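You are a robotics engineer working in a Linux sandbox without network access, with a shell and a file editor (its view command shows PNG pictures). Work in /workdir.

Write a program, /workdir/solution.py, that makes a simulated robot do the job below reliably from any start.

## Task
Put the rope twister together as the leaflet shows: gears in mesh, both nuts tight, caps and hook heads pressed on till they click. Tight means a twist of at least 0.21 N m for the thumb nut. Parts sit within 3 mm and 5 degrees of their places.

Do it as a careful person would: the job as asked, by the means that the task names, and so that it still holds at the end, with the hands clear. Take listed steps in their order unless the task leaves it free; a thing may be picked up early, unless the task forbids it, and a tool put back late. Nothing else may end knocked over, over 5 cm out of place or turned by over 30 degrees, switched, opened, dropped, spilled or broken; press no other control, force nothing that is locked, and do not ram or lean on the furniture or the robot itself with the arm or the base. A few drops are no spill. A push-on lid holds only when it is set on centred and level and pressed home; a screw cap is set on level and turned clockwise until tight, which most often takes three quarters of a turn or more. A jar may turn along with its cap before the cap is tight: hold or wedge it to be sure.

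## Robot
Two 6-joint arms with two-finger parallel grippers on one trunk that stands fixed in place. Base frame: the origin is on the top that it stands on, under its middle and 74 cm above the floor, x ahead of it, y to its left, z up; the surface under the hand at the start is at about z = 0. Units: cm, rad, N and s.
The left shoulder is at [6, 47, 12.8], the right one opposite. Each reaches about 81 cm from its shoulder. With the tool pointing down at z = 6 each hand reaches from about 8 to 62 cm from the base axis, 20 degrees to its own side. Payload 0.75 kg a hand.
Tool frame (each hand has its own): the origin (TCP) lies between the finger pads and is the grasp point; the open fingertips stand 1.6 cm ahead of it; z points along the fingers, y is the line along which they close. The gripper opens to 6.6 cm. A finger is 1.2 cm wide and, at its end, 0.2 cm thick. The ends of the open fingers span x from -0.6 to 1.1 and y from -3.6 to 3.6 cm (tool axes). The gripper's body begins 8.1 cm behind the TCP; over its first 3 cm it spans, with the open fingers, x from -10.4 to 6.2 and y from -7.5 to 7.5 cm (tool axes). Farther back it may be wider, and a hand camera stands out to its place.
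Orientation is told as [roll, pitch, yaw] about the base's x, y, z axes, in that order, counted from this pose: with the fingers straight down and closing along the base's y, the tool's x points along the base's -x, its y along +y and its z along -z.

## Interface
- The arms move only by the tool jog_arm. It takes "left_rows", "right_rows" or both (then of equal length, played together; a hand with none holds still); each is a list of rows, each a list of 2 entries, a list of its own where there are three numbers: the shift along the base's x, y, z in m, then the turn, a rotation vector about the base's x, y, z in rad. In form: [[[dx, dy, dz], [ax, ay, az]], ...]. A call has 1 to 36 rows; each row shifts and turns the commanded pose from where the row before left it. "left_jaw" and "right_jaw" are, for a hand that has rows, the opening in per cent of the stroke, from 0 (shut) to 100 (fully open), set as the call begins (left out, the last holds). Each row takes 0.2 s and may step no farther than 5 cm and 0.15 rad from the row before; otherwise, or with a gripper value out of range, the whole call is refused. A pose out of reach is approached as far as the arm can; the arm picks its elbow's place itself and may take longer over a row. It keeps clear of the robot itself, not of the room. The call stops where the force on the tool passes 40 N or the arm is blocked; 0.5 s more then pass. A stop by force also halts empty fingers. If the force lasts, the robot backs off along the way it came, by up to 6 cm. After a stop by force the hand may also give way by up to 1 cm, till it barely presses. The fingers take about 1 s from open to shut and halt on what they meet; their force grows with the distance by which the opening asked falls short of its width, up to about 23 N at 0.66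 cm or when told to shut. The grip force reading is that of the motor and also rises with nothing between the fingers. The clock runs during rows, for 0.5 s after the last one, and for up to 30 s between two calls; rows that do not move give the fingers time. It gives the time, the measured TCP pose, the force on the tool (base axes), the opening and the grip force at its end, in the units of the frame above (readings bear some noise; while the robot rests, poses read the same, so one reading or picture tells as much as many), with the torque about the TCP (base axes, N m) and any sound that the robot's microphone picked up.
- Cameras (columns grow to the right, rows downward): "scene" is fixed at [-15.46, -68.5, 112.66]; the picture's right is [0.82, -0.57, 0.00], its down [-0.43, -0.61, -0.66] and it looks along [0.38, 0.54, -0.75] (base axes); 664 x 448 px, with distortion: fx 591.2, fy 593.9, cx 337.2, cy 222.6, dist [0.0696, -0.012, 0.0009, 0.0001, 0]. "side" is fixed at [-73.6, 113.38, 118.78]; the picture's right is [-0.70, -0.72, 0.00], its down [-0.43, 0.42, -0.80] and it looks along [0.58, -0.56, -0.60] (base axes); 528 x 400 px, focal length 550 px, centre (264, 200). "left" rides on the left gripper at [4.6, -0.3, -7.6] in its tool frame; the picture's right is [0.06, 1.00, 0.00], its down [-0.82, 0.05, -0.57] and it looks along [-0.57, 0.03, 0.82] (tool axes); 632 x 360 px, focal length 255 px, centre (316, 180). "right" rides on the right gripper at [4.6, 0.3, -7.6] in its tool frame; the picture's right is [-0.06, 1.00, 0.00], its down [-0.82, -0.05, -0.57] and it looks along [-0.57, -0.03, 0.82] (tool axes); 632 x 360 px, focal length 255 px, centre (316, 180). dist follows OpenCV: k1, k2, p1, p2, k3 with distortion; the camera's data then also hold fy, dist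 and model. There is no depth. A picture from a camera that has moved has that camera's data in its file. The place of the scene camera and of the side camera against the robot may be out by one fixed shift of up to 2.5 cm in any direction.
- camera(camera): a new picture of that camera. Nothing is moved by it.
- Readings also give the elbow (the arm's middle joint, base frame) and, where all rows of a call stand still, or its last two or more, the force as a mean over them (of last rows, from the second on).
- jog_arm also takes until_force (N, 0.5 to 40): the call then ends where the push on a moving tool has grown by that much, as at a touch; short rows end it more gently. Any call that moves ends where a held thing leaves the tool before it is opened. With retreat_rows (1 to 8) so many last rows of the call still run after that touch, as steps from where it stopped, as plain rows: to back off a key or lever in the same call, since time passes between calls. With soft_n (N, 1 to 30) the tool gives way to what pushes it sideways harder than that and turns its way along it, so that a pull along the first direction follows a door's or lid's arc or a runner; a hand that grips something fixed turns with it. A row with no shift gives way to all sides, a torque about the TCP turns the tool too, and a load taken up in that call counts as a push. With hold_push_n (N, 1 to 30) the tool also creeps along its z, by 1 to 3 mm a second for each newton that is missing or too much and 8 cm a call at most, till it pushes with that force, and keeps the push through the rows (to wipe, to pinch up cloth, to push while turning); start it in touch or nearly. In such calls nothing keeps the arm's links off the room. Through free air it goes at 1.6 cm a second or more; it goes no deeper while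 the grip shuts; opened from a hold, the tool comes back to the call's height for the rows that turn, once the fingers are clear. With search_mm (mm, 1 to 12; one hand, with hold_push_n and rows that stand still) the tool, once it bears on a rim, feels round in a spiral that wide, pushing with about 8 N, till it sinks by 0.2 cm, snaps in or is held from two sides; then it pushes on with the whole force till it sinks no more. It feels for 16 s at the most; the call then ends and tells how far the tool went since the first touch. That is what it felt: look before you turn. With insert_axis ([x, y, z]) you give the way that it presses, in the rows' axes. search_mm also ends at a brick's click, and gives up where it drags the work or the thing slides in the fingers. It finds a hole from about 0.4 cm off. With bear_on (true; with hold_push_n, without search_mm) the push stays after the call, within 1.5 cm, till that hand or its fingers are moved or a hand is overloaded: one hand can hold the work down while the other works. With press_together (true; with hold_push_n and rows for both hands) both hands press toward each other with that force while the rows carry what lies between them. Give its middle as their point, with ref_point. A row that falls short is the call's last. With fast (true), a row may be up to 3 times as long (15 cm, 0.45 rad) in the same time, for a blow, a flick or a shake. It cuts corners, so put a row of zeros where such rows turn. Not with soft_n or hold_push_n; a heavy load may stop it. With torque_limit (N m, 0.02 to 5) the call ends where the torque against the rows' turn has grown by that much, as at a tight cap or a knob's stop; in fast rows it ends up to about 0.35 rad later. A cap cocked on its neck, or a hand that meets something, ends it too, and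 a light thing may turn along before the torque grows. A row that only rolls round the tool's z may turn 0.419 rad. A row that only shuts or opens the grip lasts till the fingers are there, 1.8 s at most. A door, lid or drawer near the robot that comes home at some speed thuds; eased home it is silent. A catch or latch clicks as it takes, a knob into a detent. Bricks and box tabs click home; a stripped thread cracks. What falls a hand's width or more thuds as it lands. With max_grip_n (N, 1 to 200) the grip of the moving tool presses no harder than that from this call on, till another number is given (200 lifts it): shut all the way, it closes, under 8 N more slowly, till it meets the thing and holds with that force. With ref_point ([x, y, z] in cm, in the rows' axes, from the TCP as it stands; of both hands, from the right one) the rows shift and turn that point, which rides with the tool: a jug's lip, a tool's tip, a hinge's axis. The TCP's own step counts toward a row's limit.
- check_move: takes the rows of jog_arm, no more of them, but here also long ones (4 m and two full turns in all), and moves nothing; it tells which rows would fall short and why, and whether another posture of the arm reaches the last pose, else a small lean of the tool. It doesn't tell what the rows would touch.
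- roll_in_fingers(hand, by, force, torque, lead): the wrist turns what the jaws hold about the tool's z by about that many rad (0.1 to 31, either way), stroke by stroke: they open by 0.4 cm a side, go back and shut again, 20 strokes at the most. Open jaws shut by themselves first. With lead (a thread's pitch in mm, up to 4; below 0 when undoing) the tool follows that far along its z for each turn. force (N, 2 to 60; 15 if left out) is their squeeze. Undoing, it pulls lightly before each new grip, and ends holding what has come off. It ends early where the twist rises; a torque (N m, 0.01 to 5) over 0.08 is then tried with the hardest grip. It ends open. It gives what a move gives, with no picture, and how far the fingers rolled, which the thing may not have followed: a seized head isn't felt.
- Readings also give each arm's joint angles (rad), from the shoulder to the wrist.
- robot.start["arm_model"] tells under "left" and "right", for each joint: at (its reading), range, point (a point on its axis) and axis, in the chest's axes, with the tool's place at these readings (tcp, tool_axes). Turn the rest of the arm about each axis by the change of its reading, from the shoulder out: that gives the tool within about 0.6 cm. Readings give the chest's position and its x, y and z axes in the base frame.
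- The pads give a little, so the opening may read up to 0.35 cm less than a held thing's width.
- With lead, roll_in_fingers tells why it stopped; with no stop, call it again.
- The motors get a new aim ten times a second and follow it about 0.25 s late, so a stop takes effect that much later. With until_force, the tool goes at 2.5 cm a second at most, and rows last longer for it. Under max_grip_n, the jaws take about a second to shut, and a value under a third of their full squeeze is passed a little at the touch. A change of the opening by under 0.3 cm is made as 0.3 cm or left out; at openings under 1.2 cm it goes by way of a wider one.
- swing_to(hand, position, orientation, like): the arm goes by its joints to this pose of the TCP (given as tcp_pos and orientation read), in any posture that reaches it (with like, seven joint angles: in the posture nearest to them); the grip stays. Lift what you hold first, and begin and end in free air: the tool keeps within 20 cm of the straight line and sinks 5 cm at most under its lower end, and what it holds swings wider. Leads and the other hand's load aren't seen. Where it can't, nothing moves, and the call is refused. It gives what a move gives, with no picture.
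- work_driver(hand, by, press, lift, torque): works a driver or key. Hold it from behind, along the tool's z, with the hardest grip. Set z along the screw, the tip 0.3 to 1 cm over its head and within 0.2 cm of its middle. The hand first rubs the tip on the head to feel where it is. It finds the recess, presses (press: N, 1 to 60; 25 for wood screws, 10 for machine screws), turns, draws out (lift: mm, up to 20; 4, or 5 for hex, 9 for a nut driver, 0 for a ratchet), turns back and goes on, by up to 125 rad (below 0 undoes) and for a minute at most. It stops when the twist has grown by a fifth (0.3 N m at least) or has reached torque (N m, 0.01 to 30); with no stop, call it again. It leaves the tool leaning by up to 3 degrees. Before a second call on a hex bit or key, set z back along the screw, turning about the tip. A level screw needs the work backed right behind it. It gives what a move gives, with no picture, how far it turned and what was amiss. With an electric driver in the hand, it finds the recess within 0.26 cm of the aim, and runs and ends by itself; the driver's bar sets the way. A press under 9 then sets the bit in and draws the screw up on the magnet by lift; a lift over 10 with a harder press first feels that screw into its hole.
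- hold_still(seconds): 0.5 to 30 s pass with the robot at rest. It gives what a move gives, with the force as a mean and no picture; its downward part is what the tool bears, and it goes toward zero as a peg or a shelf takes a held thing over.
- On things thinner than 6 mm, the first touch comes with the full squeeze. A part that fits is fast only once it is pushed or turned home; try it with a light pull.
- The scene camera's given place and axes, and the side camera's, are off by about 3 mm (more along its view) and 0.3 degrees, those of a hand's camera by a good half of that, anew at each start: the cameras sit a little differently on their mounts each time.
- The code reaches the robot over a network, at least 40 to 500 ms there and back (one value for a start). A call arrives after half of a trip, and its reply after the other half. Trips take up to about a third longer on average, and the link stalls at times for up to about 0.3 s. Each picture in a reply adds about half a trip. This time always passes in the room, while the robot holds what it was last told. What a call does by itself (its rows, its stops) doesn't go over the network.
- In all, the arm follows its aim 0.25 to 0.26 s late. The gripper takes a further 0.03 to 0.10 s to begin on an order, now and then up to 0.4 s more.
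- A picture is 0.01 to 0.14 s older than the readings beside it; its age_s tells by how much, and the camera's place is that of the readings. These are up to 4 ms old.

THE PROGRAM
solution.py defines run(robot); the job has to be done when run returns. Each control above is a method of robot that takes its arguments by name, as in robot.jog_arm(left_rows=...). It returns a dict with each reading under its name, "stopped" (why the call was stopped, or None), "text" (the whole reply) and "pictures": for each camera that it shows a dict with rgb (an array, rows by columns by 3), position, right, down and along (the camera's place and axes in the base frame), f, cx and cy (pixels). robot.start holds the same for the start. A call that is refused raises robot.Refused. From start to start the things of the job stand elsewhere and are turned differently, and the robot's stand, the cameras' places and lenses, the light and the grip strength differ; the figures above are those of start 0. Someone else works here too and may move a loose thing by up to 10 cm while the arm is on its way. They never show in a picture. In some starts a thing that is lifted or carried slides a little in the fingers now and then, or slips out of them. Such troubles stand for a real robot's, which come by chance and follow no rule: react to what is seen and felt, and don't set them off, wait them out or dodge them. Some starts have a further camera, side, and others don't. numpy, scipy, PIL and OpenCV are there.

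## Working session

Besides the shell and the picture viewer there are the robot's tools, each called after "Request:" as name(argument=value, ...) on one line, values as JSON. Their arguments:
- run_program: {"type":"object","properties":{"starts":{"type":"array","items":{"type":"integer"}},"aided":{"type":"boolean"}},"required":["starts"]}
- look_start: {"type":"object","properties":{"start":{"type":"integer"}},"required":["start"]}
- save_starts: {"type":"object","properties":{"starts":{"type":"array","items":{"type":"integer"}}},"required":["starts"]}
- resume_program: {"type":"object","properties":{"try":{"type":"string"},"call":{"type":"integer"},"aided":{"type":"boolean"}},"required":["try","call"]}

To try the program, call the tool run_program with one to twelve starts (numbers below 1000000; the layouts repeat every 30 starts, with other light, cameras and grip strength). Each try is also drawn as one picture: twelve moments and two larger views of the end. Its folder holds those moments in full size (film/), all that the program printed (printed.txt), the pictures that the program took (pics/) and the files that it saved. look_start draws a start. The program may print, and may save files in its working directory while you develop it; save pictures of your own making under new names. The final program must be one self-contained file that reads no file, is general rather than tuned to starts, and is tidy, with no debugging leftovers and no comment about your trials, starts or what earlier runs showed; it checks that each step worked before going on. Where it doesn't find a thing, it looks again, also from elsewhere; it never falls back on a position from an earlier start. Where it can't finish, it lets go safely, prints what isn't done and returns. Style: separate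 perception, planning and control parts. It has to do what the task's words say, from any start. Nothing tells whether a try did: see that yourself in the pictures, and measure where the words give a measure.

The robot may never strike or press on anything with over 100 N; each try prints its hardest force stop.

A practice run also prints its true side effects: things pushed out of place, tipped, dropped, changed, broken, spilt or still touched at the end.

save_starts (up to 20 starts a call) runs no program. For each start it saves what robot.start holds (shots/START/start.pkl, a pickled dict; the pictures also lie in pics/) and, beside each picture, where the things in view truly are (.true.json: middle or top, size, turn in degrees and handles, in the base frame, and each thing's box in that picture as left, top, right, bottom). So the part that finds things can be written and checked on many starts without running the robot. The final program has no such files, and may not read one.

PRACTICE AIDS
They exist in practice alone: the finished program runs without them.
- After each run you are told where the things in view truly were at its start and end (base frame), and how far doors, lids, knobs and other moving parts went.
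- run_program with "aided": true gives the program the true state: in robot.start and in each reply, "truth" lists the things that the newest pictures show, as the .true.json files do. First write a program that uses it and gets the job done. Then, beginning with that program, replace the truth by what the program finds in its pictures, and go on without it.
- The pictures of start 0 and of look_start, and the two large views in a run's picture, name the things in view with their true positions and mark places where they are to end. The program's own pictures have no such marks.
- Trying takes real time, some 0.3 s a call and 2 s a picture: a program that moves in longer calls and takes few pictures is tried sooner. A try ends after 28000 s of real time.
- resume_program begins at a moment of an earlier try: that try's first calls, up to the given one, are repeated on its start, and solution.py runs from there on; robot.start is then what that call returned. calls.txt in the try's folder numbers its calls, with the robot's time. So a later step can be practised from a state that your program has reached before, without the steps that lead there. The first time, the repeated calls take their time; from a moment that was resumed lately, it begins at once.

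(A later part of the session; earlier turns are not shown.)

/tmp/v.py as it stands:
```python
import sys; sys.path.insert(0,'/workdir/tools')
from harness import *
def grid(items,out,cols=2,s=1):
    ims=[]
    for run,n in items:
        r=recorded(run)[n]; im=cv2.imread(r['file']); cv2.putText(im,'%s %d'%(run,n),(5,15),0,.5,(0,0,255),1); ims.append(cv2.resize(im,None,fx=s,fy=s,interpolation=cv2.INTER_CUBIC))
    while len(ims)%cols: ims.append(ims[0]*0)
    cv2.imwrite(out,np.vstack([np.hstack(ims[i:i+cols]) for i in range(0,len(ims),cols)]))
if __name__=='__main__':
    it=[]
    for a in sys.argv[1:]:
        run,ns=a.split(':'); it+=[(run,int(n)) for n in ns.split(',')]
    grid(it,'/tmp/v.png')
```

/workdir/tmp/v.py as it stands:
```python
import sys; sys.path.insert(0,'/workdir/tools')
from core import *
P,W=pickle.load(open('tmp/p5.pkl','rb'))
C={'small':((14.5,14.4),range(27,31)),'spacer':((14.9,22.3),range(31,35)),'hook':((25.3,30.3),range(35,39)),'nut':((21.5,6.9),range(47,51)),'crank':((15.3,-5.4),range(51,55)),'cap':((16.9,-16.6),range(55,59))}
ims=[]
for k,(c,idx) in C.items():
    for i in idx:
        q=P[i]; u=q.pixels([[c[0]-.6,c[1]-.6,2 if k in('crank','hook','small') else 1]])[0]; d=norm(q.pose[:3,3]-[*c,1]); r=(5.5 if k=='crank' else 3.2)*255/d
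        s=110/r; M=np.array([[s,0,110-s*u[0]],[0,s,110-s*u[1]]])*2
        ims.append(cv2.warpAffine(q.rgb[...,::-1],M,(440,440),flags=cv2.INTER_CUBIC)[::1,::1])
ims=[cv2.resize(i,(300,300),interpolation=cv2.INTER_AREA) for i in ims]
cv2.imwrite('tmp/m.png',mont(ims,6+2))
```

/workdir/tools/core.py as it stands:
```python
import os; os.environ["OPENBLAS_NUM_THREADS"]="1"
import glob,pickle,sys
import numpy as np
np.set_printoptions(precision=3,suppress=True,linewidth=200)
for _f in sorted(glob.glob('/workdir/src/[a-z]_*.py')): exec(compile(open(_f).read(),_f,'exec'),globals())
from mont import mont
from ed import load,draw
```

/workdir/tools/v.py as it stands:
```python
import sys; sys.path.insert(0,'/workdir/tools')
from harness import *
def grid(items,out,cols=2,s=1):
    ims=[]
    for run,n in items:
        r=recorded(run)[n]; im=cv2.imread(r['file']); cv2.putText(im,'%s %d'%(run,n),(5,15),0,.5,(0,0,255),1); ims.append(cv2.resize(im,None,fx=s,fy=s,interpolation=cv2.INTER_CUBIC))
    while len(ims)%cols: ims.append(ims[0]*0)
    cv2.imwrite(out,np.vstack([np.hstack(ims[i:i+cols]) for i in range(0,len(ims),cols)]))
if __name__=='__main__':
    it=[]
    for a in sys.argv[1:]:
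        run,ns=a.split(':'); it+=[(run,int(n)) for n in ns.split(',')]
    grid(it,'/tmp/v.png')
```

```bash
cd /workdir && cat src/m_arm.py; cat src/h_plan.py
```

```text
# ======================================================================================
# Control: one arm
# ======================================================================================

class Trouble(Exception):
    """A step did not work out."""


class Unavailable(Trouble):
    """A part is not to be seen, or the fingers cannot get at it."""


class Arm:
    """Moves one arm to true poses and takes its pictures.

    Friction leaves each joint short of its command by up to its slack. Fine moves therefore end
    with a run-in that turns every joint the same way each time, so that what remains repeats."""

    SLACK, SLACK_PER_LOAD = np.array([0.004, 0.012, 0.009, 0.010, -0.007, 0.006]), 0.001
    LEAST_TURN = np.array([0.005, 0.035, 0.015, 0.014, 0.015, 0.012])
    RUN_IN = np.array([0.0, 0.2, 0.5, 0.9, 1.3, 1.7, 2.1])
    LIFTING = np.array([False, True, True, False, True, False])
    STROKE = 6.6

    def __init__(self, robot, hand):
        self.robot, self.hand = robot, hand
        self.chain = Chain(robot.start, hand)
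        self.calibration = Calibration(self.chain, hand)
        self.load, self.clicked = None, False
        self.note(robot.start)
        self.command = self.joints

    def note(self, reply):
        self.reply = reply
        self.joints = self.chain.read(reply, self.hand)
        self.opening = reply[self.hand + "_opening"]
        self.clicked |= bool(re.search("heard:.*(snap|click)", reply["text"]))
        return reply

    @property
    def tool(self):
        return self.calibration.tool(self.joints)

    def solve(self, goal):
        joints = self.calibration.solve(goal)
        if joints is None:
            raise Trouble(f"the {self.hand} arm cannot reach {np.round(goal[:3, 3])}")
        return joints

    def look(self):
        picture = Picture(self.robot.camera(camera=self.hand)["pictures"][self.hand], self.opening, self.joints)
        self.calibration.locate(picture)
        return picture

    def play(self, path, opening=None, **options):
        """Commands the path's joints, one row each. Returns why the arm was stopped, or None."""
        if opening is not None:
            options[self.hand + "_jaw"] = float(np.clip(100 * opening / self.STROKE, 0, 100))
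        for first in range(0, len(path), 36):
            tools = [self.chain.tool(joints) for joints in [self.command, *path[first:first + 36]]]
            steps = [difference(after, before) for before, after in zip(tools, tools[1:])]
            options[self.hand + "_rows"] = [[(step[:3] / 100).tolist(), step[3:].tolist()] for step in steps]
            try:
                stopped = self.note(self.robot.jog_arm(**options))["stopped"]
            except self.robot.Refused as refusal:
                raise Trouble(f"a move of the {self.hand} arm was refused") from refusal
            short = stopped or "out of reach" in self.reply["text"]
            self.command = self.joints if short else path[first:first + 36][-1]
            if stopped:
                return stopped
        return None

    def paced(self, waypoints, pace):
        """Rows through the waypoints, no longer than the pace, that start and end gently."""
        corners = np.array([self.command, *waypoints])
        share = np.linspace(0, 1, 9)[1:, None]
        fine = np.vstack([corners[:1]] + [a + share * (b - a) for a, b in zip(corners, corners[1:])])
        tools = [self.chain.tool(joints) for joints in fine]
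        steps = np.array([difference(after, before) for before, after in zip(tools, tools[1:])])
        lengths = np.maximum(np.linalg.norm(steps[:, :3], axis=1), 32 * np.linalg.norm(steps[:, 3:], axis=1))
        run = np.r_[0, np.cumsum(lengths + 1e-9)]
        count = int(run[-1] / pace) + 2
        rate = np.r_[0.5, np.ones(count - 1), 0.5]
        at = np.cumsum(rate) / rate.sum() * run[-1]
        return list(np.stack([np.interp(at, run, column) for column in fine.T], axis=1))

    def travel(self, goals, pace=4.0, opening=None):
        """Goes through the poses, to within a centimetre or so."""
        waypoints = [self.solve(goal) for goal in goals]
        if self.play(self.paced(waypoints, pace), opening):
            raise Trouble(f"the {self.hand} arm was stopped on its way")
        self.command = self.near_joints(3.0)

    def near_joints(self, share):
        """The command, but no farther from the joints than a share of their slack."""
        reach = share * np.abs(self.slack(self.joints))
        return np.clip(self.command, self.joints - reach, self.joints + reach)

    def slack(self, joints):
        """How far each joint's command leads it in a run-in: as when the tool sinks, and so that swerves cancel."""
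        motion, slack = self.chain.motion(joints), self.SLACK.copy()
        slack[1] += self.SLACK_PER_LOAD * self.chain.loads(joints)[0][1]
        slack[3] *= -1 if motion[:3, 0] @ motion[:3, 3] > 0 else 1
        return slack

    def line(self, start, offsets, joints):
        """The joints for the tool's pose moved by each offset in turn; they stay where it is out of reach."""
        path = [joints]
        for offset in offsets:
            found = self.chain.solve(upright(*offset) @ start, path[-1], self.calibration.tool)
            path.append(path[-1] if found is None else found)
        return np.array(path[1:])

    def run_in(self, goal):
        joints = self.solve(goal)
        slack, path = self.slack(joints), self.line(goal, self.RUN_IN[:, None] * UP, joints)
        swerve = np.sign(slack) * np.clip(self.LEAST_TURN - np.sign(slack) * (path[0] - path[-1]), 0, 0.05)
        path -= swerve * np.clip(2 * self.RUN_IN / self.RUN_IN[-1] - 0.6, 0, 1)[:, None]
        if self.play(self.paced([path[-1] - slack], 2.0) + list(path[::-1] + slack)):
            raise Trouble(f"the {self.hand} arm was stopped near its goal")
        self.command = self.joints + slack

    def miss(self, goal):
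        error = difference(goal, self.tool)
        return max(norm(error[:2]), abs(error[2]) / 2, 6 * norm(error[3:]))

    def settle(self, goal, tolerance):
        for _ in range(4):
            self.run_in(goal)
            if self.miss(goal) < tolerance:
                return

    def sink(self, depth, pace=0.35, **options):
        """Goes on straight down after a run-in. Returns why the arm was stopped, or None."""
        slack = self.slack(self.joints)
        steps = np.linspace(0, depth, int(depth / pace) + 2)[1:]
        joints = self.command - slack
        return self.play(self.line(self.calibration.tool(joints), -steps[:, None] * UP, joints) + slack, **options)

    def descend(self, goal):
        """Sinks to a goal's height, with one more step if friction kept the hand short of it."""
        stopped = self.sink(self.tool[2, 3] - goal[2, 3], 0.6)
        short = self.tool[2, 3] - goal[2, 3]
        return self.sink(short) if not stopped and 0.15 < short < 1.0 else stopped

    def rise(self, height, pace=1.2):
        """Goes straight up from where the tool is, first taking up the slack of the joints that reverse."""
        slack = -self.slack(self.joints) * self.LIFTING
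        steps = np.linspace(0, height, int(height / pace) + 2)
        if self.play(self.line(self.tool, steps[:, None] * UP, self.joints) + slack):
            raise Trouble(f"the {self.hand} arm was stopped as it rose")

    def glide(self, shift):
        """Goes slowly sideways from where the tool is."""
        path = self.line(self.tool, np.linspace(0, 1, int(norm(shift) / 0.3) + 2)[:, None] * shift, self.joints)
        if self.play(path + np.sign(path[-1] - path[0]) * np.abs(self.slack(self.joints))):
            raise Trouble(f"the {self.hand} arm was stopped as it moved aside")

    def grip(self, opening):
        self.play([self.command], opening)

    def relax(self):
        """Stops pushing on whatever the hand bears against."""
        self.play(self.paced([self.near_joints(1.0)], 4.0))

    def roll(self, angle, pace, **options):
        """Turns the last joint alone to an angle. Returns why the arm was stopped, or None."""
        angles = np.linspace(self.command[5], angle, int(abs(angle - self.command[5]) / pace) + 2)[1:]
        return self.play([np.r_[self.command[:5], a] for a in angles], **options)

    @property
    def twist(self):
        """The torque with which the hand turns something clockwise."""
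        return -np.dot(self.reply[self.hand + "_moment"], self.tool[:3, 2])

    @property
    def push(self):
        return -np.dot(self.reply[self.hand + "_force"], self.tool[:3, 2])

    @property
    def held(self):
        """The pose of the part in the fingers."""
        return self.tool @ self.load.pose

    def holds(self, width):
        return -0.4 < self.opening - width < 0.2


# ======================================================================================
# Planning
# ======================================================================================

GRIP_CENTRE = np.array([0.3, 0.0, 1.63])
# Each section of a finger has its z, its thickness, and the x of its back and its front, with a margin near its root.
FINGER_SECTIONS = np.array([[-4.3, 4.2, -2.9, 2.9], [-3.1, 2.45, -2.0, 1.85], [-1.8, 1.85, -1.5, 1.55],
                            [0.0, 0.95, -0.7, 1.15], [1.63, 0.2, -0.2, 1.0]])
HEADINGS = np.arange(24) * np.pi / 12
LEANS = (0.0, 0.2, -0.2, 0.35, -0.35, 0.5, -0.5, 0.62, -0.62, 0.75)
OPENING_MARGIN, NARROW_MARGIN, RELEASE_MARGIN = 1.6, 0.8, 0.7
CRUISING_HEIGHTS, DROOP, ELBOW_ROOM = (7.5, 10.5, 14.0), 0.25, 3.0
OPEN_AIR = {"left": (26, 24), "right": (26, -14)}

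# A view is the camera's distance and the hand's lean, spin and sideways lean; on the table, a spot comes first.
BASE_VIEWS = {
    "left": [(25, 0.45, 2.2), (22, 0.1, 1.5, 0.2), (21, 0, 0.7, -0.25), (19, 0, 0.6), (25, -0.2, 0),
             (21, 0.3, -0.3, 0.3), (19, 0, -0.6), (22, 0, -1.3), (24, 0.4, -2, -0.2)],
    "right": [(32, 0.3, 0), (26, 0.5, 0.4, 0.2), (28, 0.8, 1.6), (22, 0.7, 0), (26, 0.6, -0.9, -0.2), (27, 0.9, -2.2)]}
CLOSE_VIEWS = [(23, 0.0, 0.0), (23, 0.25, 2.3), (23, 0.1, -1.4, -0.2), (23, 0.5, 0.7, 0.3), (23, 0.6, -2.3)]
VIEWS_ROUND_BASE = [((0, 2), 31, 0, 0), ((0, -8), 32, 0.4, -2.4)]
TABLE_VIEWS = {
    "left": [((16, 10), 34, 0.4, -2.5), ((10, 29), 32, 0, -2.5), ((24, 44), 34, 0.1, -2.5), ((42, 40), 34, 0.35, -2.5),
             ((38, 42), 32, -0.2, 0), ((20, 22), 32, -0.2, 0), ((46, 16), 34, 0.3, 0)],
    "right": [((14, -8), 34, 0.4, -2.5), ((30, -12), 34, 0.4, -2.5), ((42, -6), 34, 0.7, -2.5),
              ((50, -17), 34, 0.6, -2.5), ((56, -14), 34, 0.3, 0), ((60, -3), 36, 0.5, 0), ((34, -12), 32, 0, 0)]}


@dataclass(frozen=True, eq=False)
class Seat:
    """A part's place on the base, with the heights of its foot over the base's top: when it is
    home, when it meets its pin, and when it has slid on as far as it goes without force."""
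    kind: Kind
    place: np.ndarray
    home: float
    entry: float
    rest: float


CENTRE = np.zeros(2)
SEATS = (Seat(CENTRE_GEAR, CENTRE, 0.0, AXLE_HEIGHT, 0.0),
         *(Seat(SMALL_GEAR, pin, 0.0, PIN_HEIGHT, 0.0) for pin in SHORT_PINS),
         Seat(CRANK_GEAR, CRANK_AXLE, 0.0, AXLE_HEIGHT, 0.0),
         *(Seat(SPACER, stud, 0.0, STUD_HEIGHT, 0.0) for stud in STUDS),
         Seat(HORSESHOE, CENTRE, 1.3, SMALL_GEAR.top, 1.3),
         *(Seat(NUT, stud, 2.3, STUD_HEIGHT, 3.0) for stud in STUDS),
         *(Seat(CAP, axle, 3.5, AXLE_HEIGHT, 3.9) for axle in (CENTRE, CRANK_AXLE)),
         *(Seat(HOOK, pin, 2.75, SMALL_GEAR.top, 3.3) for pin in SHORT_PINS))


def seat_pose(seat, bench, yaw=0.0):
    return upright(*apply(bench.base, [*seat.place, seat.home]), yaw)


def open_seats(bench):
    return [seat for seat in SEATS
            if not (bench.fitted and Thing(seat.kind, seat_pose(seat, bench)).is_among(bench.fitted))]


def hand_pose(position, heading, lean=0.0, spin=0.0, aside=0.0):
    """The fingers point down, lean out along the heading and aside of it, and are spun about their axis."""
    return pose(turn(UP * heading) @ turn([aside, -lean, 0]) @ turn(UP * spin) @ FINGERS_DOWN, position)


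PARKS = {"left": hand_pose([28, 40, 22], -0.2), "right": hand_pose([30, -36, 22], 0.4)}
FINGER_VIEWS = {"left": hand_pose([24, 24, 22], -0.9), "right": hand_pose([24, -12, 22], 1.0)}
BASE_SEARCH = [(33, 15, 0), (34, 26, 0), (34, 4, 0), (22, 20, 0), (22, 6, 0)]


def viewpoint(arm, target, distance, lean, spin, aside=0.0):
    """The tool's pose from which the camera has the target in the free upper part of its picture."""
    mount = arm.calibration.mount()
    rotation = hand_pose(np.zeros(3), bearing(arm.chain.shoulder, target), lean, spin, aside)[:3, :3]
    return pose(rotation, target - rotation @ apply(mount, distance * unit(np.array([0, -0.2, 1]))))


def hold_at(point, spin, lean=0.0, centre=GRIP_CENTRE):
    """The tool's pose, in a part's frame, that has its fingertips at a point of the part."""
    rotation = hand_pose(np.zeros(3), spin, lean)[:3, :3]
    return pose(rotation, point + UP * 0.5 * abs(np.sin(lean)) - rotation @ centre)


def hold_of(kind, spin, lean=0.0):
    """A nut is held on the axis of the wrist, so that the wrist can turn it."""
    return hold_at(kind.grip, spin, lean, GRIP_CENTRE * (kind is not NUT, 1, 1))


def spins_of(kind):
    """The headings of the hand, in a part's frame, at which the fingers can close on it."""
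    if kind is CRANK_GEAR:
        return np.array([0, -0.25, 0.25, np.pi, np.pi - 0.25, np.pi + 0.25])
    if kind is NUT:
        return np.pi / 2 + np.arange(10) * np.pi / 5
    return np.array([-np.pi / 2, np.pi / 2]) if kind is HORSESHOE else HEADINGS


@lru_cache(maxsize=None)
def hand_points(opening):
    """Points on the outside of the fingers and the gripper's body, in the tool's frame."""
    sections = [[np.interp(z, FINGER_SECTIONS[:, 0], column) for column in FINGER_SECTIONS.T]
                for z in np.linspace(*FINGER_SECTIONS[[0, -1], 0], 10)]
    finger = np.array([[x, y, z] for z, thickness, back, front in sections
                       for x in np.linspace(back, front, int(front - back) + 2)
                       for y in np.linspace(0.15 * thickness, thickness, int(thickness) + 2)])
    body = [[x, y, z] for z in (-8.1, -13) for x, reach in ((-10.4, 2.5), (-7, 2.5), (-3, 7.5), (0, 7.5), (3, 7.5))
            for y in (-reach, 0, reach)]
    return np.vstack([*on_fingers(finger, opening), body, [[6.2, y, -7.0] for y in (-1.5, 1.5)]])


class Room:
    """How far points are, sideways, from all that stands on the table and is about as high as they are.

    Where it is too tight otherwise, parts that have fallen may be taken to give way by a few cells."""

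    HEADROOM = 0.2

    def __init__(self, bench, apart=None, give=0):
        heights = bench.ground.copy()
        things = [(thing.kind.bulk, thing.pose, give * (thing in bench.loose and not thing.stands))
                  for thing in bench.loose + bench.fitted if thing is not apart]
        for shape, placed, trim in [(BASE, bench.base, 0)] + things:
< truncated lines 312-313 >
...e, np.full(len(solid.outline), z)]
                                                   for z in (solid.high, solid.low)]))
                cells = np.rint((corners[:, :2] - TableMap.CORNER) / TableMap.CELL * 16).astype(np.int32)[:, ::-1]
                outline = cells[:len(solid.outline)] if tilt_of(placed) < 0.2 else cv2.convexHull(cells.copy())
                mask = cv2.fillPoly(np.zeros(heights.shape, np.uint8), [np.ascontiguousarray(outline)], 1, shift=4)
                mask = cv2.erode(mask, np.ones((3, 3), np.uint8), iterations=trim)
                heights = np.maximum(heights, mask * round(corners[:, 2].max(), 1))
        self.levels = np.unique(heights)
        taken = [(heights > level).astype(np.uint8) for level in self.levels]
        self.fields = np.array([np.clip(TableMap.CELL * signed_distance(mask), -9, 9) for mask in taken])

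    def at(self, points):
        level = np.searchsorted(self.levels, points[..., 2] - self.HEADROOM, side="right") - 1
        return self.fields[(np.maximum(level, 0), *TableMap.cells(points[..., :2]))]

    def around(self, tool, opening):
        """The least room that the hand has at a pose; its body and its fingers also have to stay off the table."""
        points = apply(tool, hand_points(round(opening, 1)))
        return min(self.at(points).min(), points[-32:, 2].min() - 1.5, 10 * points[:, 2].min() + 1)


def body_gap(arm, tool):
    """How far the hand's carriage and bracket stay from the ball round the arm's foot that the robot keeps clear."""
    points = [[x, y, -4.3] for x in (-2.5, 2.5) for y in np.linspace(-6.3, 6.3, 7)] + [[-14.0, 0.0, -9.5]]
    return np.linalg.norm(apply(tool, points) - (*arm.calibration.footing(), 4.7), axis=1).min() - 12.1


def strain(arm, tool, room, opening, roll=0.0):
    """How awkward a pose is for an arm that wants its wrist near a roll; infinite if it is impossible."""
    joints = arm.calibration.rough_solve(tool)
    stretch = arm.calibration.stretch(raised(tool, 6))
    space = -1 if joints is None or stretch > 0.985 else room.around(tool, opening)
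    if stretch < 0.55:
        space = min(space, 2 * body_gap(arm, tool))
    if space < 0.1:
        return np.inf
    return (2.5 * max(1.3 - space, 0) ** 2 + 20 * max(stretch - 0.93, 0) + 10 * max(0.25 - abs(joints[4]), 0)
            + 0.06 * abs(joints[5] - roll))


def resting(kind, hold, released=False):
    """The pose in which a held part can be set down: as upright as the hand's lean allows, or else on its side.

    Released, it settles onto its foot or its side."""
    tilt = max(tilt_of(-hold) - (0.63 if hold[2, 0] > 0.3 else 0.76), 0)
    settled = np.pi / 2 * (tilt > kind.steadiness)
    tilt = settled if released else max(tilt, settled)
    return kind.shape.grounded(turn(tilt * unit(np.cross(UP, hold[:3, 2]))))


@lru_cache(maxsize=None)
def pinches(kind):
    """Holds, with their widths and costs, for a part in any posture: across its waist, or end to end."""
    waist = np.r_[kind.grip[:2], (kind.grip[2] + kind.end) / 2 - 0.15]
    holds = [(upright(0, 0, 0, along) @ hand_pose(waist, spin, lean), depth, kind.width, abs(along) + 0.5 * abs(lean))
             for along, spin, lean, depth in product((0, 0.4, -0.4, 0.8, -0.8) if kind is HORSESHOE else (0,),
                                                     HEADINGS if kind is CRANK_GEAR else spins_of(kind),
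                                                     np.arange(-21, 22) * np.pi / 24, (0.3, 0.7))]
    if kind in (SPACER, NUT, CAP):
        holds += [(hand_pose(UP * kind.end / 2, spin, aside=aside), depth, kind.end, 1.0)
                  for spin, aside, depth in product(HEADINGS, (-np.pi / 2, np.pi / 2), (0.3, -0.35))]
    found = []
    for middle, depth, width, cost in holds:
        hold = middle @ upright(*(UP * depth - GRIP_CENTRE))
        rest = resting(kind, hold)
        if tilt_of(rest) < 2 and apply(rest @ hold, hand_points(width))[:, 2].min() > 0.1:
            found.append((hold, width, cost + 2 * tilt_of(rest) + 0.7 - depth))
    return found


@dataclass(eq=False)
class Grasp:
    """A way to pick a part up. With a spot, the part is only brought there, to be picked up again."""
    thing: Thing
    arm: "Arm"
    hold: np.ndarray
    width: float
    opening: float
    cost: float
    spot: np.ndarray = None

    @property
    def tool(self):
        return self.thing.pose @ self.hold

    @property
    def depth(self):
        """How far the fingers come down from a little above the part."""
        return self.thing.top + 1.0 - apply(self.tool, hand_points(self.opening))[:, 2].min()

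    @property
    def grazes(self):
        """Whether the hand would meet the part on its way down."""
        points = apply(self.tool, hand_points(self.opening)) + np.arange(0, self.depth, 0.4)[:, None, None] * UP
        return self.thing.kind.bulk.contains(apply(inverse(self.thing.pose), points.reshape(-1, 3)), 0.1)


def holds_for(thing, leans):
    """The holds that suit a part as it lies, with their widths and costs."""
    kind = thing.kind
    if thing.stands:
        return [(hold_of(kind, spin, lean), kind.width,
                 abs(lean) + 0.3 * (lean < 0) + 2.0 * (kind is CRANK_GEAR and np.cos(spin) < 0))
                for lean in leans for spin in spins_of(kind)]
    return [(hold, width, cost + 0.5 * tilt) for hold, width, cost in pinches(kind)
            if (tilt := tilt_of(-thing.pose @ hold)) < 0.85]


def grasps(thing, arm, room, leans):
    """The ways in which an arm can pick a part up, best first; the fingers open less only where they have to."""
    found = []
    for hold, width, cost in holds_for(thing, leans):
        for margin, risk in ((OPENING_MARGIN, 0.0), (NARROW_MARGIN, 2.5)):
            grasp = Grasp(thing, arm, hold, width, width + margin, cost + risk)
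            grasp.cost += strain(arm, grasp.tool, room, grasp.opening)
            if np.isfinite(grasp.cost) and (thing.stands or not grasp.grazes):
                found.append(grasp)
                break
    return sorted(found, key=lambda grasp: grasp.cost)


def plan_spot(kind, arm, hold, start, fitter, bench, room):
    """The cost and the pose of a free place where an arm can set a part down for the fitting arm."""
    hand, settled = resting(kind, hold) @ hold, resting(kind, hold, released=True)
    xy = TableMap.XY[::4, ::4].reshape(-1, 2)
    space = room.at(np.c_[xy, np.zeros(len(xy))]) - kind.shape.radius - tilt_of(settled)
    away = np.linalg.norm(xy - fitter.chain.shoulder[:2], axis=1)
    own = np.linalg.norm(xy - arm.chain.shoulder[:2], axis=1) - arm.chain.hand_length * np.sin(tilt_of(-hand))
    costs = (0.3 * np.maximum(3.5 - space, 0) ** 2 + 0.015 * np.linalg.norm(xy - start, axis=1)
             + 0.015 * np.linalg.norm(xy - bench.base[:2, 3], axis=1) + 0.1 * np.maximum(np.maximum(away, own) - 50, 0))
    costs[(space < 1.4) | (away > 54.5) | (own > 55) | (away < 22) | ~bench.bare[TableMap.cells(xy)]] = np.inf
    for i in np.argsort(costs)[:min(np.isfinite(costs).sum(), 40)]:
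        places = [upright(*xy[i], 0, yaw) for yaw in bearing(arm.chain.shoulder, xy[i]) - heading_of(hand) + HEADINGS]
        strains = [strain(arm, place @ hand, room, kind.width + OPENING_MARGIN) for place in places]
        for j in np.argsort(strains)[:4]:
            onward = grasps(Thing(kind, places[j] @ settled), fitter, room, (0.0,)) if strains[j] < 1.5 else []
            if onward and onward[0].cost < 1.5 + tilt_of(settled):
                return costs[i] + strains[j] + onward[0].cost, places[j]
    return np.inf, None


def plan_grasp(seat, thing, fitter, helper, bench, shunned, give):
    """The best way to get a part to its seat, or None. Shunned are the hand's poses that did not work."""
    room, best = Room(bench, thing, give), None

    def fresh(options):
        return [option for option in options if not any(
            norm(difference(option.tool, tool) * (1, 1, 1, 4, 4, 2)) < 1 for tool in shunned)]
    if thing.stands and thing.kind is seat.kind:
        best = next((option for option in fresh(grasps(thing, fitter, room, (0.0,)))
                     if plan_seating(seat, option.hold, fitter, bench, room) is not None), None)
    if best and best.cost < 1.2:
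        return best
    tried = set()
    for option in sorted(fresh(grasps(thing, helper, room, LEANS) + grasps(thing, fitter, room, LEANS)),
                         key=lambda grasp: grasp.cost):
        manner = option.arm, *np.round(option.hold[2, :3], 2)
        if manner not in tried and (best is None or option.cost + 1 < best.cost):
            cost, spot = plan_spot(thing.kind, option.arm, option.hold, thing.xy, fitter, bench, room)
            if spot is not None and (best is None or option.cost + cost + 1 < best.cost):
                best = replace(option, cost=option.cost + cost + 1, spot=spot)
        tried.add(manner)
    return best


def plan_next(seat, fitter, helper, bench, shunned):
    """The next grasp on the way to filling a seat, or None.

    Parts that have fallen come first, the highest first. If the wanted part is hemmed in, a neighbour has to go."""
    def options(things, give=0):
        return filter(None, (plan_grasp(seat, thing, fitter, helper, bench, shunned, give) for thing in things))

    fallen = sorted((thing for thing in bench.loose if not thing.stands), key=lambda thing: -thing.middle[2])
    wanted = [thing for thing in bench.loose if thing.kind is seat.kind]
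    gaps = {other: min(thing.gap(other) for thing in wanted) for other in bench.loose if wanted and other not in wanted}
    neighbours = [other for other in sorted(gaps, key=gaps.get) if gaps[other] < ELBOW_ROOM]
    return (next(options(fallen), None)
            or min(options(thing for thing in wanted if thing.stands), key=lambda grasp: grasp.cost, default=None)
            or next((grasp for give in range(4) for grasp in options(wanted * bool(give) + neighbours, give)), None))


def plan_escape(thing, arm, room):
    """The shift that gets a part out from under the rim of an arm's foot before it is lifted."""
    outline = apply(thing.pose, [(*xy, 0) for solid in thing.kind.shape.solids for xy in solid.outline])
    away = outline[:, :2] - arm.calibration.footing()
    nearest = away[np.argmin(np.linalg.norm(away, axis=1))]
    if norm(nearest) > FOOT_RIM:
        return np.zeros(3)
    shifts = [np.r_[polar((FOOT_RIM + 0.5 - norm(nearest)) / np.cos(aside), bearing((0, 0), nearest) + aside), 0]
              for aside in (0, 0.4, -0.4, 0.8, -0.8)]
    return max(shifts, key=lambda shift: min(room.at(outline + shift).min(), 0.5))


def seat_yaws(seat, bench):
    """The yaws at which a part may go onto its seat: in mesh, and with the crank out of the way."""
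    kind, along = seat.kind, yaw_of(bench.base)
    if kind is HORSESHOE:
        return [along + np.pi]
    if not kind.teeth or kind is CENTRE_GEAR:
        return HEADINGS
    centre_gear = bench.fitted_one(CENTRE_GEAR)
    towards = bearing(centre_gear.xy, apply(bench.base, [*seat.place, 0]))
    rolled = CENTRE_GEAR.teeth / kind.teeth * (yaw_of(centre_gear.pose) - towards)
    yaws = towards + np.pi - rolled + (np.arange(kind.teeth) + 0.5) * 2 * np.pi / kind.teeth
    return yaws[np.abs(wrap(yaws - along)) < 0.45] if kind is CRANK_GEAR else yaws


def plan_seating(seat, hold, arm, bench, room):
    """The pose on its seat for a part that is held in this way, or None."""
    targets = [seat_pose(seat, bench, yaw) for yaw in seat_yaws(seat, bench)]
    roll = 2.5 if seat.kind is NUT else 0.0
    opening = seat.kind.width + RELEASE_MARGIN
    strains = [strain(arm, raised(target, 0.3) @ hold, room, opening, roll) for target in targets]
    return targets[np.argmin(strains)] if np.isfinite(min(strains)) else None


def plan_hover(seat, height, arm, bench, room, opening, headings=HEADINGS, roll=0.0):
    """The easiest upright pose of the hand with its fingertips at a height over a part's foot when it is home."""
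    tools = [seat_pose(seat, bench) @ hold_at(UP * height, heading) for heading in headings]
    return min(tools, key=lambda tool: strain(arm, tool, room, opening, roll))


def pulled_in(arm, tool):
    """A pose, moved towards the arm's shoulder as far as is needed to reach it."""
    step = upright(*polar(0.5, bearing(tool[:3, 3], arm.chain.shoulder)))
    for _ in range(60):
        if arm.calibration.stretch(tool) < 0.985:
            break
        tool = step @ tool
    return tool


def plan_route(arm, goal, room):
    """The poses that lead to a goal over all that stands on the table, with what the hand holds."""
    points, shoulder = hand_points(round(arm.opening, 1)), arm.chain.shoulder
    if arm.load:
        radius = arm.load.kind.shape.radius
        rim = np.c_[polar(radius, HEADINGS), np.full(len(HEADINGS), -DROOP * radius)]
        points = np.vstack([points, apply(arm.load.pose, np.vstack([rim, UP * arm.load.kind.top]))])

    def lifted(tool, height):
        return pulled_in(arm, raised(tool, max(height - apply(tool, points)[:, 2].min(), 0)))

    def swung(tool):
        swing = bearing(shoulder, OPEN_AIR[arm.hand]) - bearing(shoulder, tool[:3, 3])
        return pose(turn(UP * swing) @ tool[:3, :3], (*OPEN_AIR[arm.hand], tool[2, 3]))

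    def clearance(route):
        corners = [arm.calibration.solve(tool) for tool in route]
        if any(joints is None for joints in corners):
            return -np.inf
        tools = [arm.calibration.tool(a + share * (b - a))
                 for a, b in zip(corners, corners[1:]) for share in np.linspace(0.05, 0.95, 14)]
        return min(room.at(apply(tool, points) - UP).min() for tool in tools)

    tried = []
    for detour in (False, True):
        for height in CRUISING_HEIGHTS:
            first, last = lifted(arm.tool, height), lifted(goal, height)
            route = [first] + [swung(first), swung(last)] * detour + [last]
            tried.append((clearance(route), route + [goal]))
            if tried[-1][0] > 1.5:
                return tried[-1][1]
    return max(tried, key=lambda trial: trial[0])[1]


def view_poses(arm, views, room):
    poses = [pulled_in(arm, viewpoint(arm, *view)) for view in views]
    return [tool for tool in poses if arm.calibration.solve(tool) is not None and room.around(tool, 6.6) > 1.5]


def close_poses(arm, point, room):
    """Poses from which an arm's camera sees a point from several sides."""
    return view_poses(arm, [(point, *view) for view in CLOSE_VIEWS], room)


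def survey_poses(arm, bench, room, round_number):
    """The poses from which an arm's camera sees its share of the table; they differ from round to round."""
    shift = polar(3.5 * (round_number > 0), 2.4 * round_number)
    views = TABLE_VIEWS[arm.hand]
    if arm.hand == "left":
        views = [(bench.base[:2, 3] + offset, *view) for offset, *view in VIEWS_ROUND_BASE] + views
    return view_poses(arm, [(np.r_[xy + shift, 0], *view) for xy, *view in views], room)
```

```bash
cd /workdir && sed -n 786,831p runs/042_start258/log.txt | cut -c1-200; grep -nE '!!|PICK|SEARCHED|SETDOWN|LOWER|INSPECT|descended' runs/042_start258/log.txt | cut -c1-200 | sed -n 112,150p
```

```text
PICK thumb nut left [22.28 -0.36 0.00] yaw 53 tilt 0.0 lean 0.00 wt 0.00 op 1.6 cost 0.0 
# 505 t973 jog_ r 13 [  8.74 -36.07  13.68]  -> [30.84, -34.34, 22.87] F [6.7, 3.7, 2.8] op 3.7  
# 506 t977 jog_ l 15 [ -4.48 -40.38 -14.26] {'left_jaw': 67.42} -> [23.08, 1.46, 7.82] F [-3.5, 9.8, -1.0] op 4.53  
  sight l (0.0 -0.0 0.0|-0 0 -0)
  again True 0.96 [22.23 -0.42 -0.31] yaw 53 tilt 0.4 (-0.6 -0.6 -3.1|6 3 2) 
# 508 t981 jog_ l 10 [-0.06 -0.09 -5.64]  -> [23.27, 0.9, 2.49] F [1.0, -1.3, 2.7] op 4.53  
   miss (2.5 -1.0 -15.2|27 17 23) 0.85
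  again True 0.85 [22.23 -0.42 -0.14] yaw 53 tilt 0.7 (0.1 -0.0 1.6|4 2 -3) 
# 510 t984 jog_ l 13 [-0.22  0.04  1.66]  -> [23.03, 1.02, 4.16] F [0.9, -2.1, 3.7] op 4.53  
   miss (0.0 0.3 0.2|-0 -0 3) 0.85
# 511 t986 jog_ l 4 [-0.03  0.06 -2.32]  -> [22.99, 1.13, 1.98] F [2.1, -1.9, 3.2] op 4.53  
   descended (-0.3 1.4 1.4|2 -1 7) 0.84
  down thumb nut 0.84
# 513 t988 jog_ l 1 [0. 0. 0.] {'left_jaw': 0.0} -> [22.9, 1.31, 1.78] F [1.3, -1.2, 5.7] op 2.74  
  pinched (-1.1 1.5 0.6|11 -12 1237)
  load 93 [-0.15 -0.03  1.88] bias (0.4 -0.1 -0.8|14 7 -4)
# 515 t990 jog_ l 5 [ 0.12 -0.35  6.61]  -> [22.84, 1.22, 5.83] F [-1.3, -0.3, -5.7] op 2.74  
  sight l (0.0 0.0 0.0|0 0 0)
  follow True 1.01 (-0.3 -0.2 0.3|18 -10 -5) [22.03 -0.35 4.03] yaw 124 tilt 1.9 
# 517 t997 jog_ l 28 [ 7.73 17.01  3.39]  -> [30.59, 17.62, 10.75] F [5.2, -8.7, -1.0] op 2.74  
  sight l (-0.1 0.0 -0.0|0 -0 0)
  follow True 0.97 (0.2 0.3 -0.2|-22 7 -8) [30.21 16.30 8.90] yaw -60 tilt 4.0 
# 519 t1000 jog_ l 10 [ 0.16  0.34 -4.28]  -> [30.96, 18.11, 7.86] F [0.2, 0.9, 1.5] op 2.74  
   miss (2.0 0.7 -6.1|36 -7 2) 0.69
  sight l (-0.1 -0.0 -0.1|0 -0 -0)
  follow True 0.99 (-0.1 0.1 0.1|-10 -2 -5) [30.69 16.80 5.98] yaw -60 tilt 2.1 
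# 521 t1004 jog_ l 11 [-0.26 -0.08 -0.42]  -> [30.68, 18.05, 7.44] F [1.8, -1.7, 1.5] op 2.74  
   miss (-0.4 0.1 0.0|1 5 4) 0.69
  sight l (-0.0 -0.1 -0.0|0 -0 -0)
  follow True 0.99 (-0.0 0.1 0.1|-4 -1 -3) [30.43 16.67 5.59] yaw -60 tilt 0.5 
  lined (0, 0) (-0.5 0.1 -0.1|2 9 6)
# 523 t1006 jog_ l 4 [-0.03  0.01 -1.08]  -> [30.66, 17.83, 6.73] F [-0.1, -0.7, 12.1] op 2.74  
LOWER thumb nut True h 0.08 (-0.6 -2.0 7.8|-5 5 7)
# 524 t1013 jog_ l 22 [-0.  0.  0.] {'torque_limit': 0.12} -> [30.56, 17.55, 6.61] F [2.0, -5.8, 15.2] op 2.71  
  roll J6 -2.77 twist 0.08 op 2.71 lag -29
# 525 t1014 jog_ l 3 [-0.17 -0.46  0.22]  -> [30.56, 17.55, 6.62] F [-1.2, 4.9, 3.2] op 2.71  
# 526 t1016 jog_ l 1 [0. 0. 0.] {'left_jaw': 53.94} -> [30.42, 17.51, 6.46] F [0.4, -0.1, 2.0] op 3.52  
# 527 t1018 jog_ l 6 [ 0.23 -0.39  6.83]  -> [30.48, 17.36, 11.55] F [0.4, 0.5, -4.7] op 3.52  
  sight l (-0.0 0.0 0.1|-0 0 0)
# 529 t1024 jog_ l 24 [ 0.32  0.52 -2.05] {'left_jaw': 100.0} -> [30.76, 17.79, 11.04] F [-3.7, 3.9, -1.2] op 6.6  
  sight l (-0.0 0.0 -0.0|-0 0 -0)
# 531 t1028 jog_ l 13 [ 0.32  0.08 -0.68] {'left_jaw': 100.0} -> [31.26, 17.73, 9.72] F [2.3, -4.3, 0.7] op 6.6  
  sight l (0.0 0.0 0.0|-0 -0 0)
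INSPECT thumb nut none 0.24 
== checkpoint 532 search real 1420 cpu 132
SEARCH
1566:INSPECT thumb nut h -0.08 tilt 0.8 0.97 
1574:   descended (-0.5 1.2 0.3|2 0 -3) 0.68
1593:INSPECT thumb nut h 0.02 tilt 0.6 0.86 
1595:PICK axle cap left [47.20 21.56 0.00] yaw -0 tilt 0.0 lean 0.00 wt 0.00 op 1.6 cost 0.0 
1604:   descended (-0.1 -0.7 -0.3|-1 -7 -1) 0.82
1633:LOWER axle cap True h -0.24 (0.2 -0.1 1.6|6 6 -2)
1641:INSPECT axle cap h -0.04 tilt 0.5 0.92 
1643:PICK axle cap left [23.25 9.46 0.00] yaw -0 tilt 0.0 lean 0.00 wt 0.00 op 1.6 cost 0.0 
1656:   descended (-1.3 0.5 -0.3|2 -0 2) 0.70
1687:LOWER axle cap True h -0.18 (-0.4 -0.4 2.2|-18 -1 3)
1695:INSPECT axle cap h -0.14 tilt 0.2 0.99 
1697:PICK hook head left [22.36 31.22 0.00] yaw -0 tilt 0.0 lean 0.00 wt 0.00 op 1.6 cost 0.0 
1706:   descended (-1.5 -0.5 1.4|13 14 -4) 0.41
1737:LOWER hook head True h 0.13 (0.3 -0.5 6.8|-1 -9 3)
1742:INSPECT hook head h 0.81 tilt 0.2 0.77 
1760:INSPECT hook head h -0.02 tilt 0.4 0.93 
1762:PICK hook head left [14.28 6.58 0.00] yaw 0 tilt 0.0 lean 0.00 wt 0.00 op 1.6 cost 0.0 
1773:   descended (-0.9 1.8 0.3|4 -4 5) 0.70
1791:LOWER hook head True h 0.16 (0.1 -0.2 7.1|-2 -5 -2)
1796:INSPECT hook head h 0.60 tilt 0.0 0.91 
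1817:INSPECT hook head h -0.09 tilt 0.8 0.83 
1819:PICK hook head right [38.60 -7.18 0.00] yaw 0 tilt 0.0 lean 0.00 wt 0.00 op 1.6 cost 1.6 spot [22.00 0.00 0.00] yaw 26 tilt 0.0
1831:   descended (-0.8 -0.4 0.9|-2 -2 -3) 0.87
1839:SETDOWN [22.00 0.00 0.00] yaw 26 tilt 0.0
1849:PICK hook head left [22.08 -0.22 0.00] yaw 27 tilt 0.0 lean 0.00 wt 0.00 op 1.6 cost 0.0 
1863:   descended (-1.3 2.4 0.6|4 -4 -2) 0.84
1892:LOWER hook head True h 0.14 (-0.0 -0.0 6.9|-11 -13 0)
1897:INSPECT hook head h 0.53 tilt 0.8 0.85 
1915:INSPECT hook head h -0.09 tilt 1.2 0.90 
```

```bash
cd /workdir && python3 tools/v.py 042_start258:520,522,528,530
```

```text
(no output)
```

View /tmp/v.png

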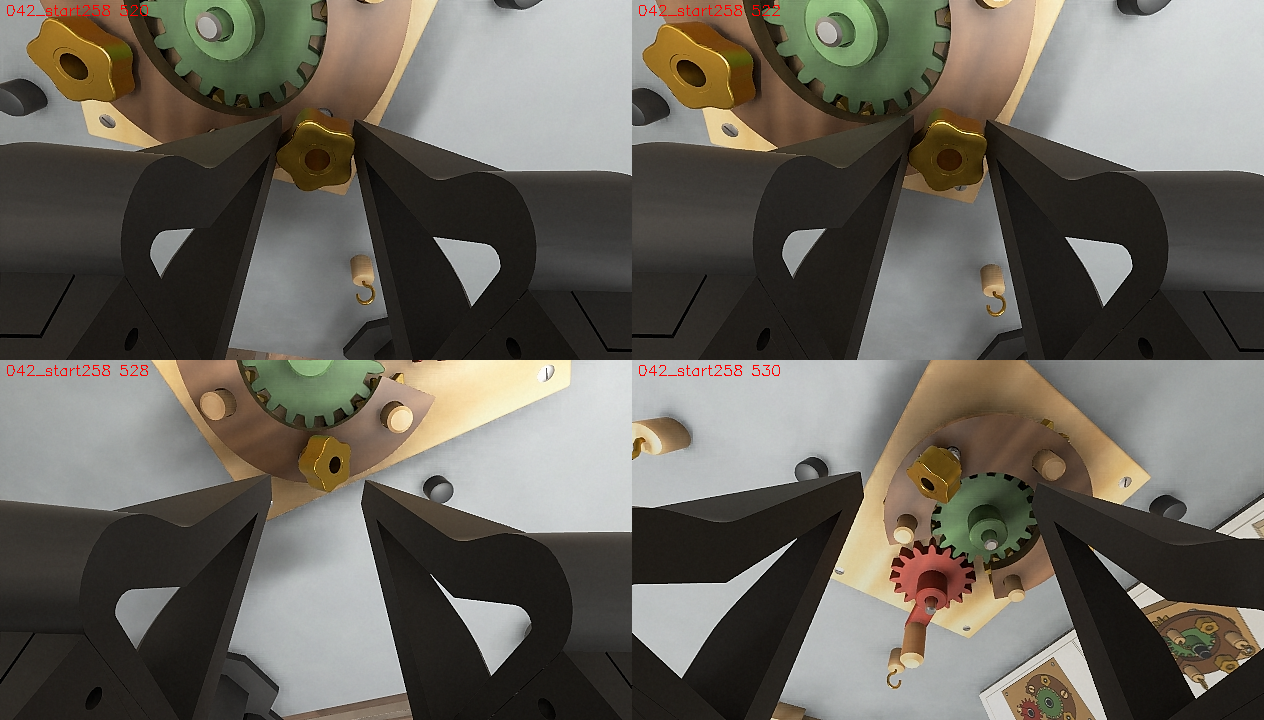

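```bash
cd /workdir && grep -n "STUD_HEIGHT *[,=]\|STUD_HEIGHT =" src/b_models.py; grep -n "NUT = " -A4 src/b_models.py; for d in runs/0{30,35,36,37,42}_*; do [ -f $d/log.txt ] || continue; awk -v d=$(basename $d) '/^LOWER thumb nut/{l=$0; getline; m=$0; want=1} want&&/^INSPECT thumb nut/{print d, l, "|", $4,$5,$6,$7; want=0}' $d/log.txt; done | sed 's/LOWER thumb nut//' | awk '{print}' | sort -k4,4n | cut -c1-110
```

```text
158:AXLE_HEIGHT, PIN_HEIGHT, STUD_HEIGHT = 4.4, 1.1, 3.3
165:    + [Drum(0.38, 0, STUD_HEIGHT, c, chamfer=0.08) for c in STUDS],
248:NUT = Kind("thumb nut", 2, Shape(
249-    [Prism(lobed(5, 1.282, 0.137), 0.43, 1.77, spacing=0.12), Drum(0.9, 0, 0.43, rims=(True, False))],
250-    [(0, 0, 1.77, 0.42), (0, 0, 0, 0.42)]), width=2.85, grip=(0, 0, 0.45), period=2 * np.pi / 5)
251-CAP = Kind("axle cap", 2, Shape([Drum(0.875, 0, 1.5, chamfer=0.075)], [(0, 0, 0, 0.42)]),
252-           width=1.8, grip=(0, 0, 0.4), tone=((-9, -0.12), (-9, 0.18)))
030_start24  True h -0.13 (-0.0 1.3 5.7|3 0 -5) | h 0.82 tilt 1.5
036_start146  True h -0.11 (0.2 -0.2 5.9|2 4 -4) | h 0.83 tilt 1.3
030_start29  True h -0.10 (0.1 1.0 6.0|-0 -2 1) | h 0.80 tilt 1.2
042_start260  True h -0.08 (-0.5 0.9 6.2|1 -10 12) | h 0.67 tilt 0.7
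030_start24  True h -0.07 (-0.2 0.1 6.3|-4 -6 -7) | h 0.76 tilt 0.7
036_start137  True h -0.07 (0.1 0.9 6.3|6 -4 -2) | h 0.67 tilt 0.7
030_start18  True h -0.06 (-0.0 0.3 6.4|0 -6 2) | h 0.72 tilt 1.3
042_start263  True h -0.06 (0.1 -0.7 6.4|2 5 7) | h 0.74 tilt 0.7
042_start269  True h -0.06 (-0.2 0.7 6.4|-1 -1 -0) | h 0.78 tilt 0.8
036_start120  True h -0.05 (0.3 0.5 6.5|1 -4 3) | h 0.88 tilt 1.3
036_start134  True h -0.05 (0.1 0.0 6.5|-3 -3 4) | h 0.87 tilt 1.3
037_start153  True h -0.05 (0.3 0.4 6.5|1 -4 -1) | h 0.78 tilt 1.1
037_start157  True h -0.04 (0.3 1.2 6.6|22 -14 7) | h 0.76 tilt 0.5
042_start250  True h -0.04 (0.1 -0.9 6.6|1 14 -1) | h 0.84 tilt 1.7
030_start19  True h -0.03 (0.3 -0.6 6.7|2 4 2) | h 0.78 tilt 0.6
036_start122  True h -0.03 (-0.2 -0.6 6.7|-5 -3 -2) | h 0.73 tilt 0.5
036_start125  True h -0.03 (0.0 0.2 6.7|7 -7 -8) | h 0.70 tilt 1.4
042_start259  True h -0.03 (0.1 0.7 6.7|2 -9 3) | h 0.73 tilt 0.3
035_start101  True h -0.02 (-0.4 -0.1 6.8|10 5 3) | h 0.80 tilt 0.9
036_start136  True h -0.02 (-0.2 -0.7 6.8|1 -3 -0) | h 0.66 tilt 0.7
037_start159  True h -0.02 (-0.0 0.7 6.8|8 6 1) | h 0.75 tilt 0.7
030_start23  True h -0.01 (-0.1 -0.0 6.9|-1 -7 2) | h 0.67 tilt 0.8
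030_start27  True h -0.01 (0.1 0.0 6.9|5 9 7) | h 0.92 tilt 1.3
036_start122  True h -0.01 (-0.0 0.5 6.9|-3 6 4) | h 0.86 tilt 1.3
042_start261  True h -0.01 (-0.2 0.4 6.9|5 1 4) | h 0.76 tilt 0.9
036_start120  True h 0.00 (0.0 0.5 7.0|1 12 -10) | h 0.75 tilt 0.8
036_start142  True h 0.00 (-0.0 0.5 7.0|1 7 5) | h 0.87 tilt 1.1
037_start153  True h -0.00 (0.1 -0.5 7.0|-5 -1 -11) | h 0.71 tilt 0.6
042_start258  True h 0.00 (-0.0 0.9 7.0|-3 -5 5) | h 0.42 tilt 0.3
042_start264  True h -0.00 (-0.0 0.8 7.0|-2 -8 -1) | h 0.63 tilt 0.7
030_start21  True h 0.01 (-0.0 0.4 7.1|-8 -4 -13) | h 0.72 tilt 0.7
030_start25  True h 0.01 (-0.6 0.5 7.1|7 10 4) | h 0.67 tilt 0.3
030_start27  True h 0.01 (-0.2 0.3 7.1|-16 -4 4) | h 0.73 tilt 0.3
036_start121  True h 0.01 (-0.0 0.5 7.1|0 -10 -7) | h 0.77 tilt 1.0
036_start125  True h 0.01 (0.2 -0.1 7.1|8 3 -6) | h 0.69 tilt 0.5
036_start133  True h 0.01 (-0.4 0.5 7.1|2 -5 12) | h 0.74 tilt 0.5
036_start135  True h 0.01 (0.0 0.6 7.1|-12 2 4) | h 0.65 tilt 0.4
042_start250  True h 0.01 (-0.3 0.5 7.1|-10 4 1) | h 0.73 tilt 0.5
042_start251  True h 0.01 (-0.5 0.7 7.1|-5 6 -1) | h 0.68 tilt 0.8
042_start269  True h 0.01 (0.3 -0.6 7.1|-3 -9 6) | h 0.82 tilt 1.2
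030_start18  True h 0.02 (-0.2 0.5 7.2|-4 -13 -5) | h 0.69 tilt 0.9
030_start20  True h 0.02 (-0.3 0.2 7.2|-11 -6 -7) | h 0.71 tilt 0.3
030_start25  True h 0.02 (0.1 0.6 7.2|0 6 2) | h 0.82 tilt 1.1
036_start136  True h 0.02 (-0.0 -0.3 7.2|5 3 9) | h 0.87 tilt 1.5
037_start168  True h 0.02 (0.2 -0.3 7.2|-1 -19 2) | h 0.73 tilt 0.7
042_start248  True h 0.02 (-0.3 -0.9 7.2|-6 17 -3) | h 0.71 tilt 0.2
042_start259  True h 0.02 (0.2 0.7 7.2|-3 6 2) | h 0.88 tilt 1.3
042_start264  True h 0.02 (-0.3 -0.3 7.2|0 2 8) | h 0.72 tilt 0.8
042_start265  True h 0.02 (-0.2 -0.1 7.2|-2 1 1) | h 0.92 tilt 0.8
030_start16  True h 0.03 (-0.0 0.7 7.3|10 -8 7) | h 0.82 tilt 0.6
030_start21  True h 0.03 (-0.1 0.6 7.3|6 -8 1) | h 0.76 tilt 1.2
035_start103  True h 0.03 (-0.0 0.5 7.3|5 -18 0) | h 0.76 tilt 0.8
042_start252  True h 0.03 (-0.2 0.7 7.3|6 4 4) | h 0.76 tilt 0.8
042_start263  True h 0.03 (0.3 0.3 7.3|0 1 -0) | h 0.67 tilt 1.0
035_start102  True h 0.04 (-0.4 0.7 7.4|3 -1 9) | h 0.71 tilt 0.7
036_start121  True h 0.04 (0.1 0.0 7.4|0 8 -1) | h 0.73 tilt 1.1
037_start157  True h 0.04 (0.0 0.2 7.4|-11 -10 3) | h 0.58 tilt 0.6
037_start159  True h 0.04 (0.1 0.0 7.4|0 2 7) | h 0.69 tilt 0.6
037_start170  True h 0.04 (-0.2 0.6 7.4|-9 -14 4) | h 0.71 tilt 0.7
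030_start19  True h 0.05 (-0.1 -0.2 7.5|-10 -2 1) | h 0.65 tilt 0.3
036_start134  True h 0.05 (-0.4 0.6 7.5|-7 -0 12) | h 0.66 tilt 0.7
036_start135  True h 0.05 (-0.2 0.0 7.5|-2 1 5) | h 0.84 tilt 1.0
036_start142  True h 0.05 (-0.1 0.1 7.5|8 -11 -10) | h 0.72 tilt 0.6
042_start261  True h 0.05 (-0.2 0.5 7.5|-7 0 -0) | h 0.50 tilt 1.4
030_start20  True h 0.06 (0.1 0.1 7.6|-2 -6 2) | h 0.90 tilt 1.0
036_start133  True h 0.06 (-0.3 0.2 7.6|-1 6 -5) | h 0.90 tilt 0.5
037_start168  True h 0.06 (-0.3 0.1 7.6|38 4 -2) | h 0.67 tilt 0.5
042_start258  True h 0.06 (-0.5 -0.8 7.6|-0 -2 -1) | h 0.71 tilt 0.9
035_start101  True h 0.07 (-0.2 0.1 7.7|-10 -0 3) | h 0.82 tilt 1.1
035_start102  True h 0.07 (0.2 0.1 7.7|4 -9 2) | h 0.83 tilt 1.3
036_start137  True h 0.07 (0.0 0.6 7.7|7 -7 11) | h 0.70 tilt 0.8
036_start146  True h 0.07 (-0.1 -0.7 7.7|1 -0 7) | h 0.67 tilt 0.5
042_start258  True h 0.08 (-0.6 -2.0 7.8|-5 5 7) | none 0.24  
030_start15  True h 0.09 (0.1 0.6 7.9|-2 -3 3) | h 0.69 tilt 0.6
030_start23  True h 0.09 (0.4 -0.9 7.9|4 -7 1) | h 0.71 tilt 1.2
035_start103  True h 0.09 (-0.4 0.3 7.9|-2 7 6) | h 0.87 tilt 1.2
036_start148  True h 0.09 (-0.2 0.3 7.9|-2 -5 0) | h 0.73 tilt 0.4
042_start248  True h 0.09 (-0.3 -0.1 7.9|-15 9 -3) | h 0.78 tilt 0.6
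042_start260  True h 0.09 (-0.7 -0.3 7.9|-2 8 17) | h 0.91 tilt 1.3
030_start29  True h 0.10 (0.1 0.4 8.0|2 -3 -1) | h 0.67 tilt 0.6
035_start100  True h 0.10 (0.1 0.2 8.0|2 -5 -13) | h 0.76 tilt 0.9
042_start251  True h 0.10 (-0.3 -0.3 8.0|-10 6 11) | h 0.91 tilt 1.2
042_start265  True h 0.10 (-0.2 0.2 8.0|8 -6 -1) | h 0.67 tilt 0.3
035_start100  True h 0.12 (0.3 0.1 8.2|-2 -11 -9) | h 0.86 tilt 1.2
037_start170  True h 0.12 (0.0 -1.0 8.2|1 4 4) | h 0.82 tilt 1.2
042_start252  True h 0.12 (0.5 0.2 8.2|-7 -2 1) | h 0.86 tilt 1.0
030_start15  True h 0.13 (0.2 -0.5 8.3|4 5 3) | h 0.92 tilt 1.3
036_start148  True h 0.13 (-0.0 0.1 8.3|-5 -9 5) | h 0.80 tilt 0.9
030_start16  True h 0.15 (-0.4 0.4 8.5|-0 -14 7) | h 0.78 tilt 0.3
```

```bash
cd /workdir && python3 tools/v.py 042_start258:749,754,816,820
```

```text
(no output)
```

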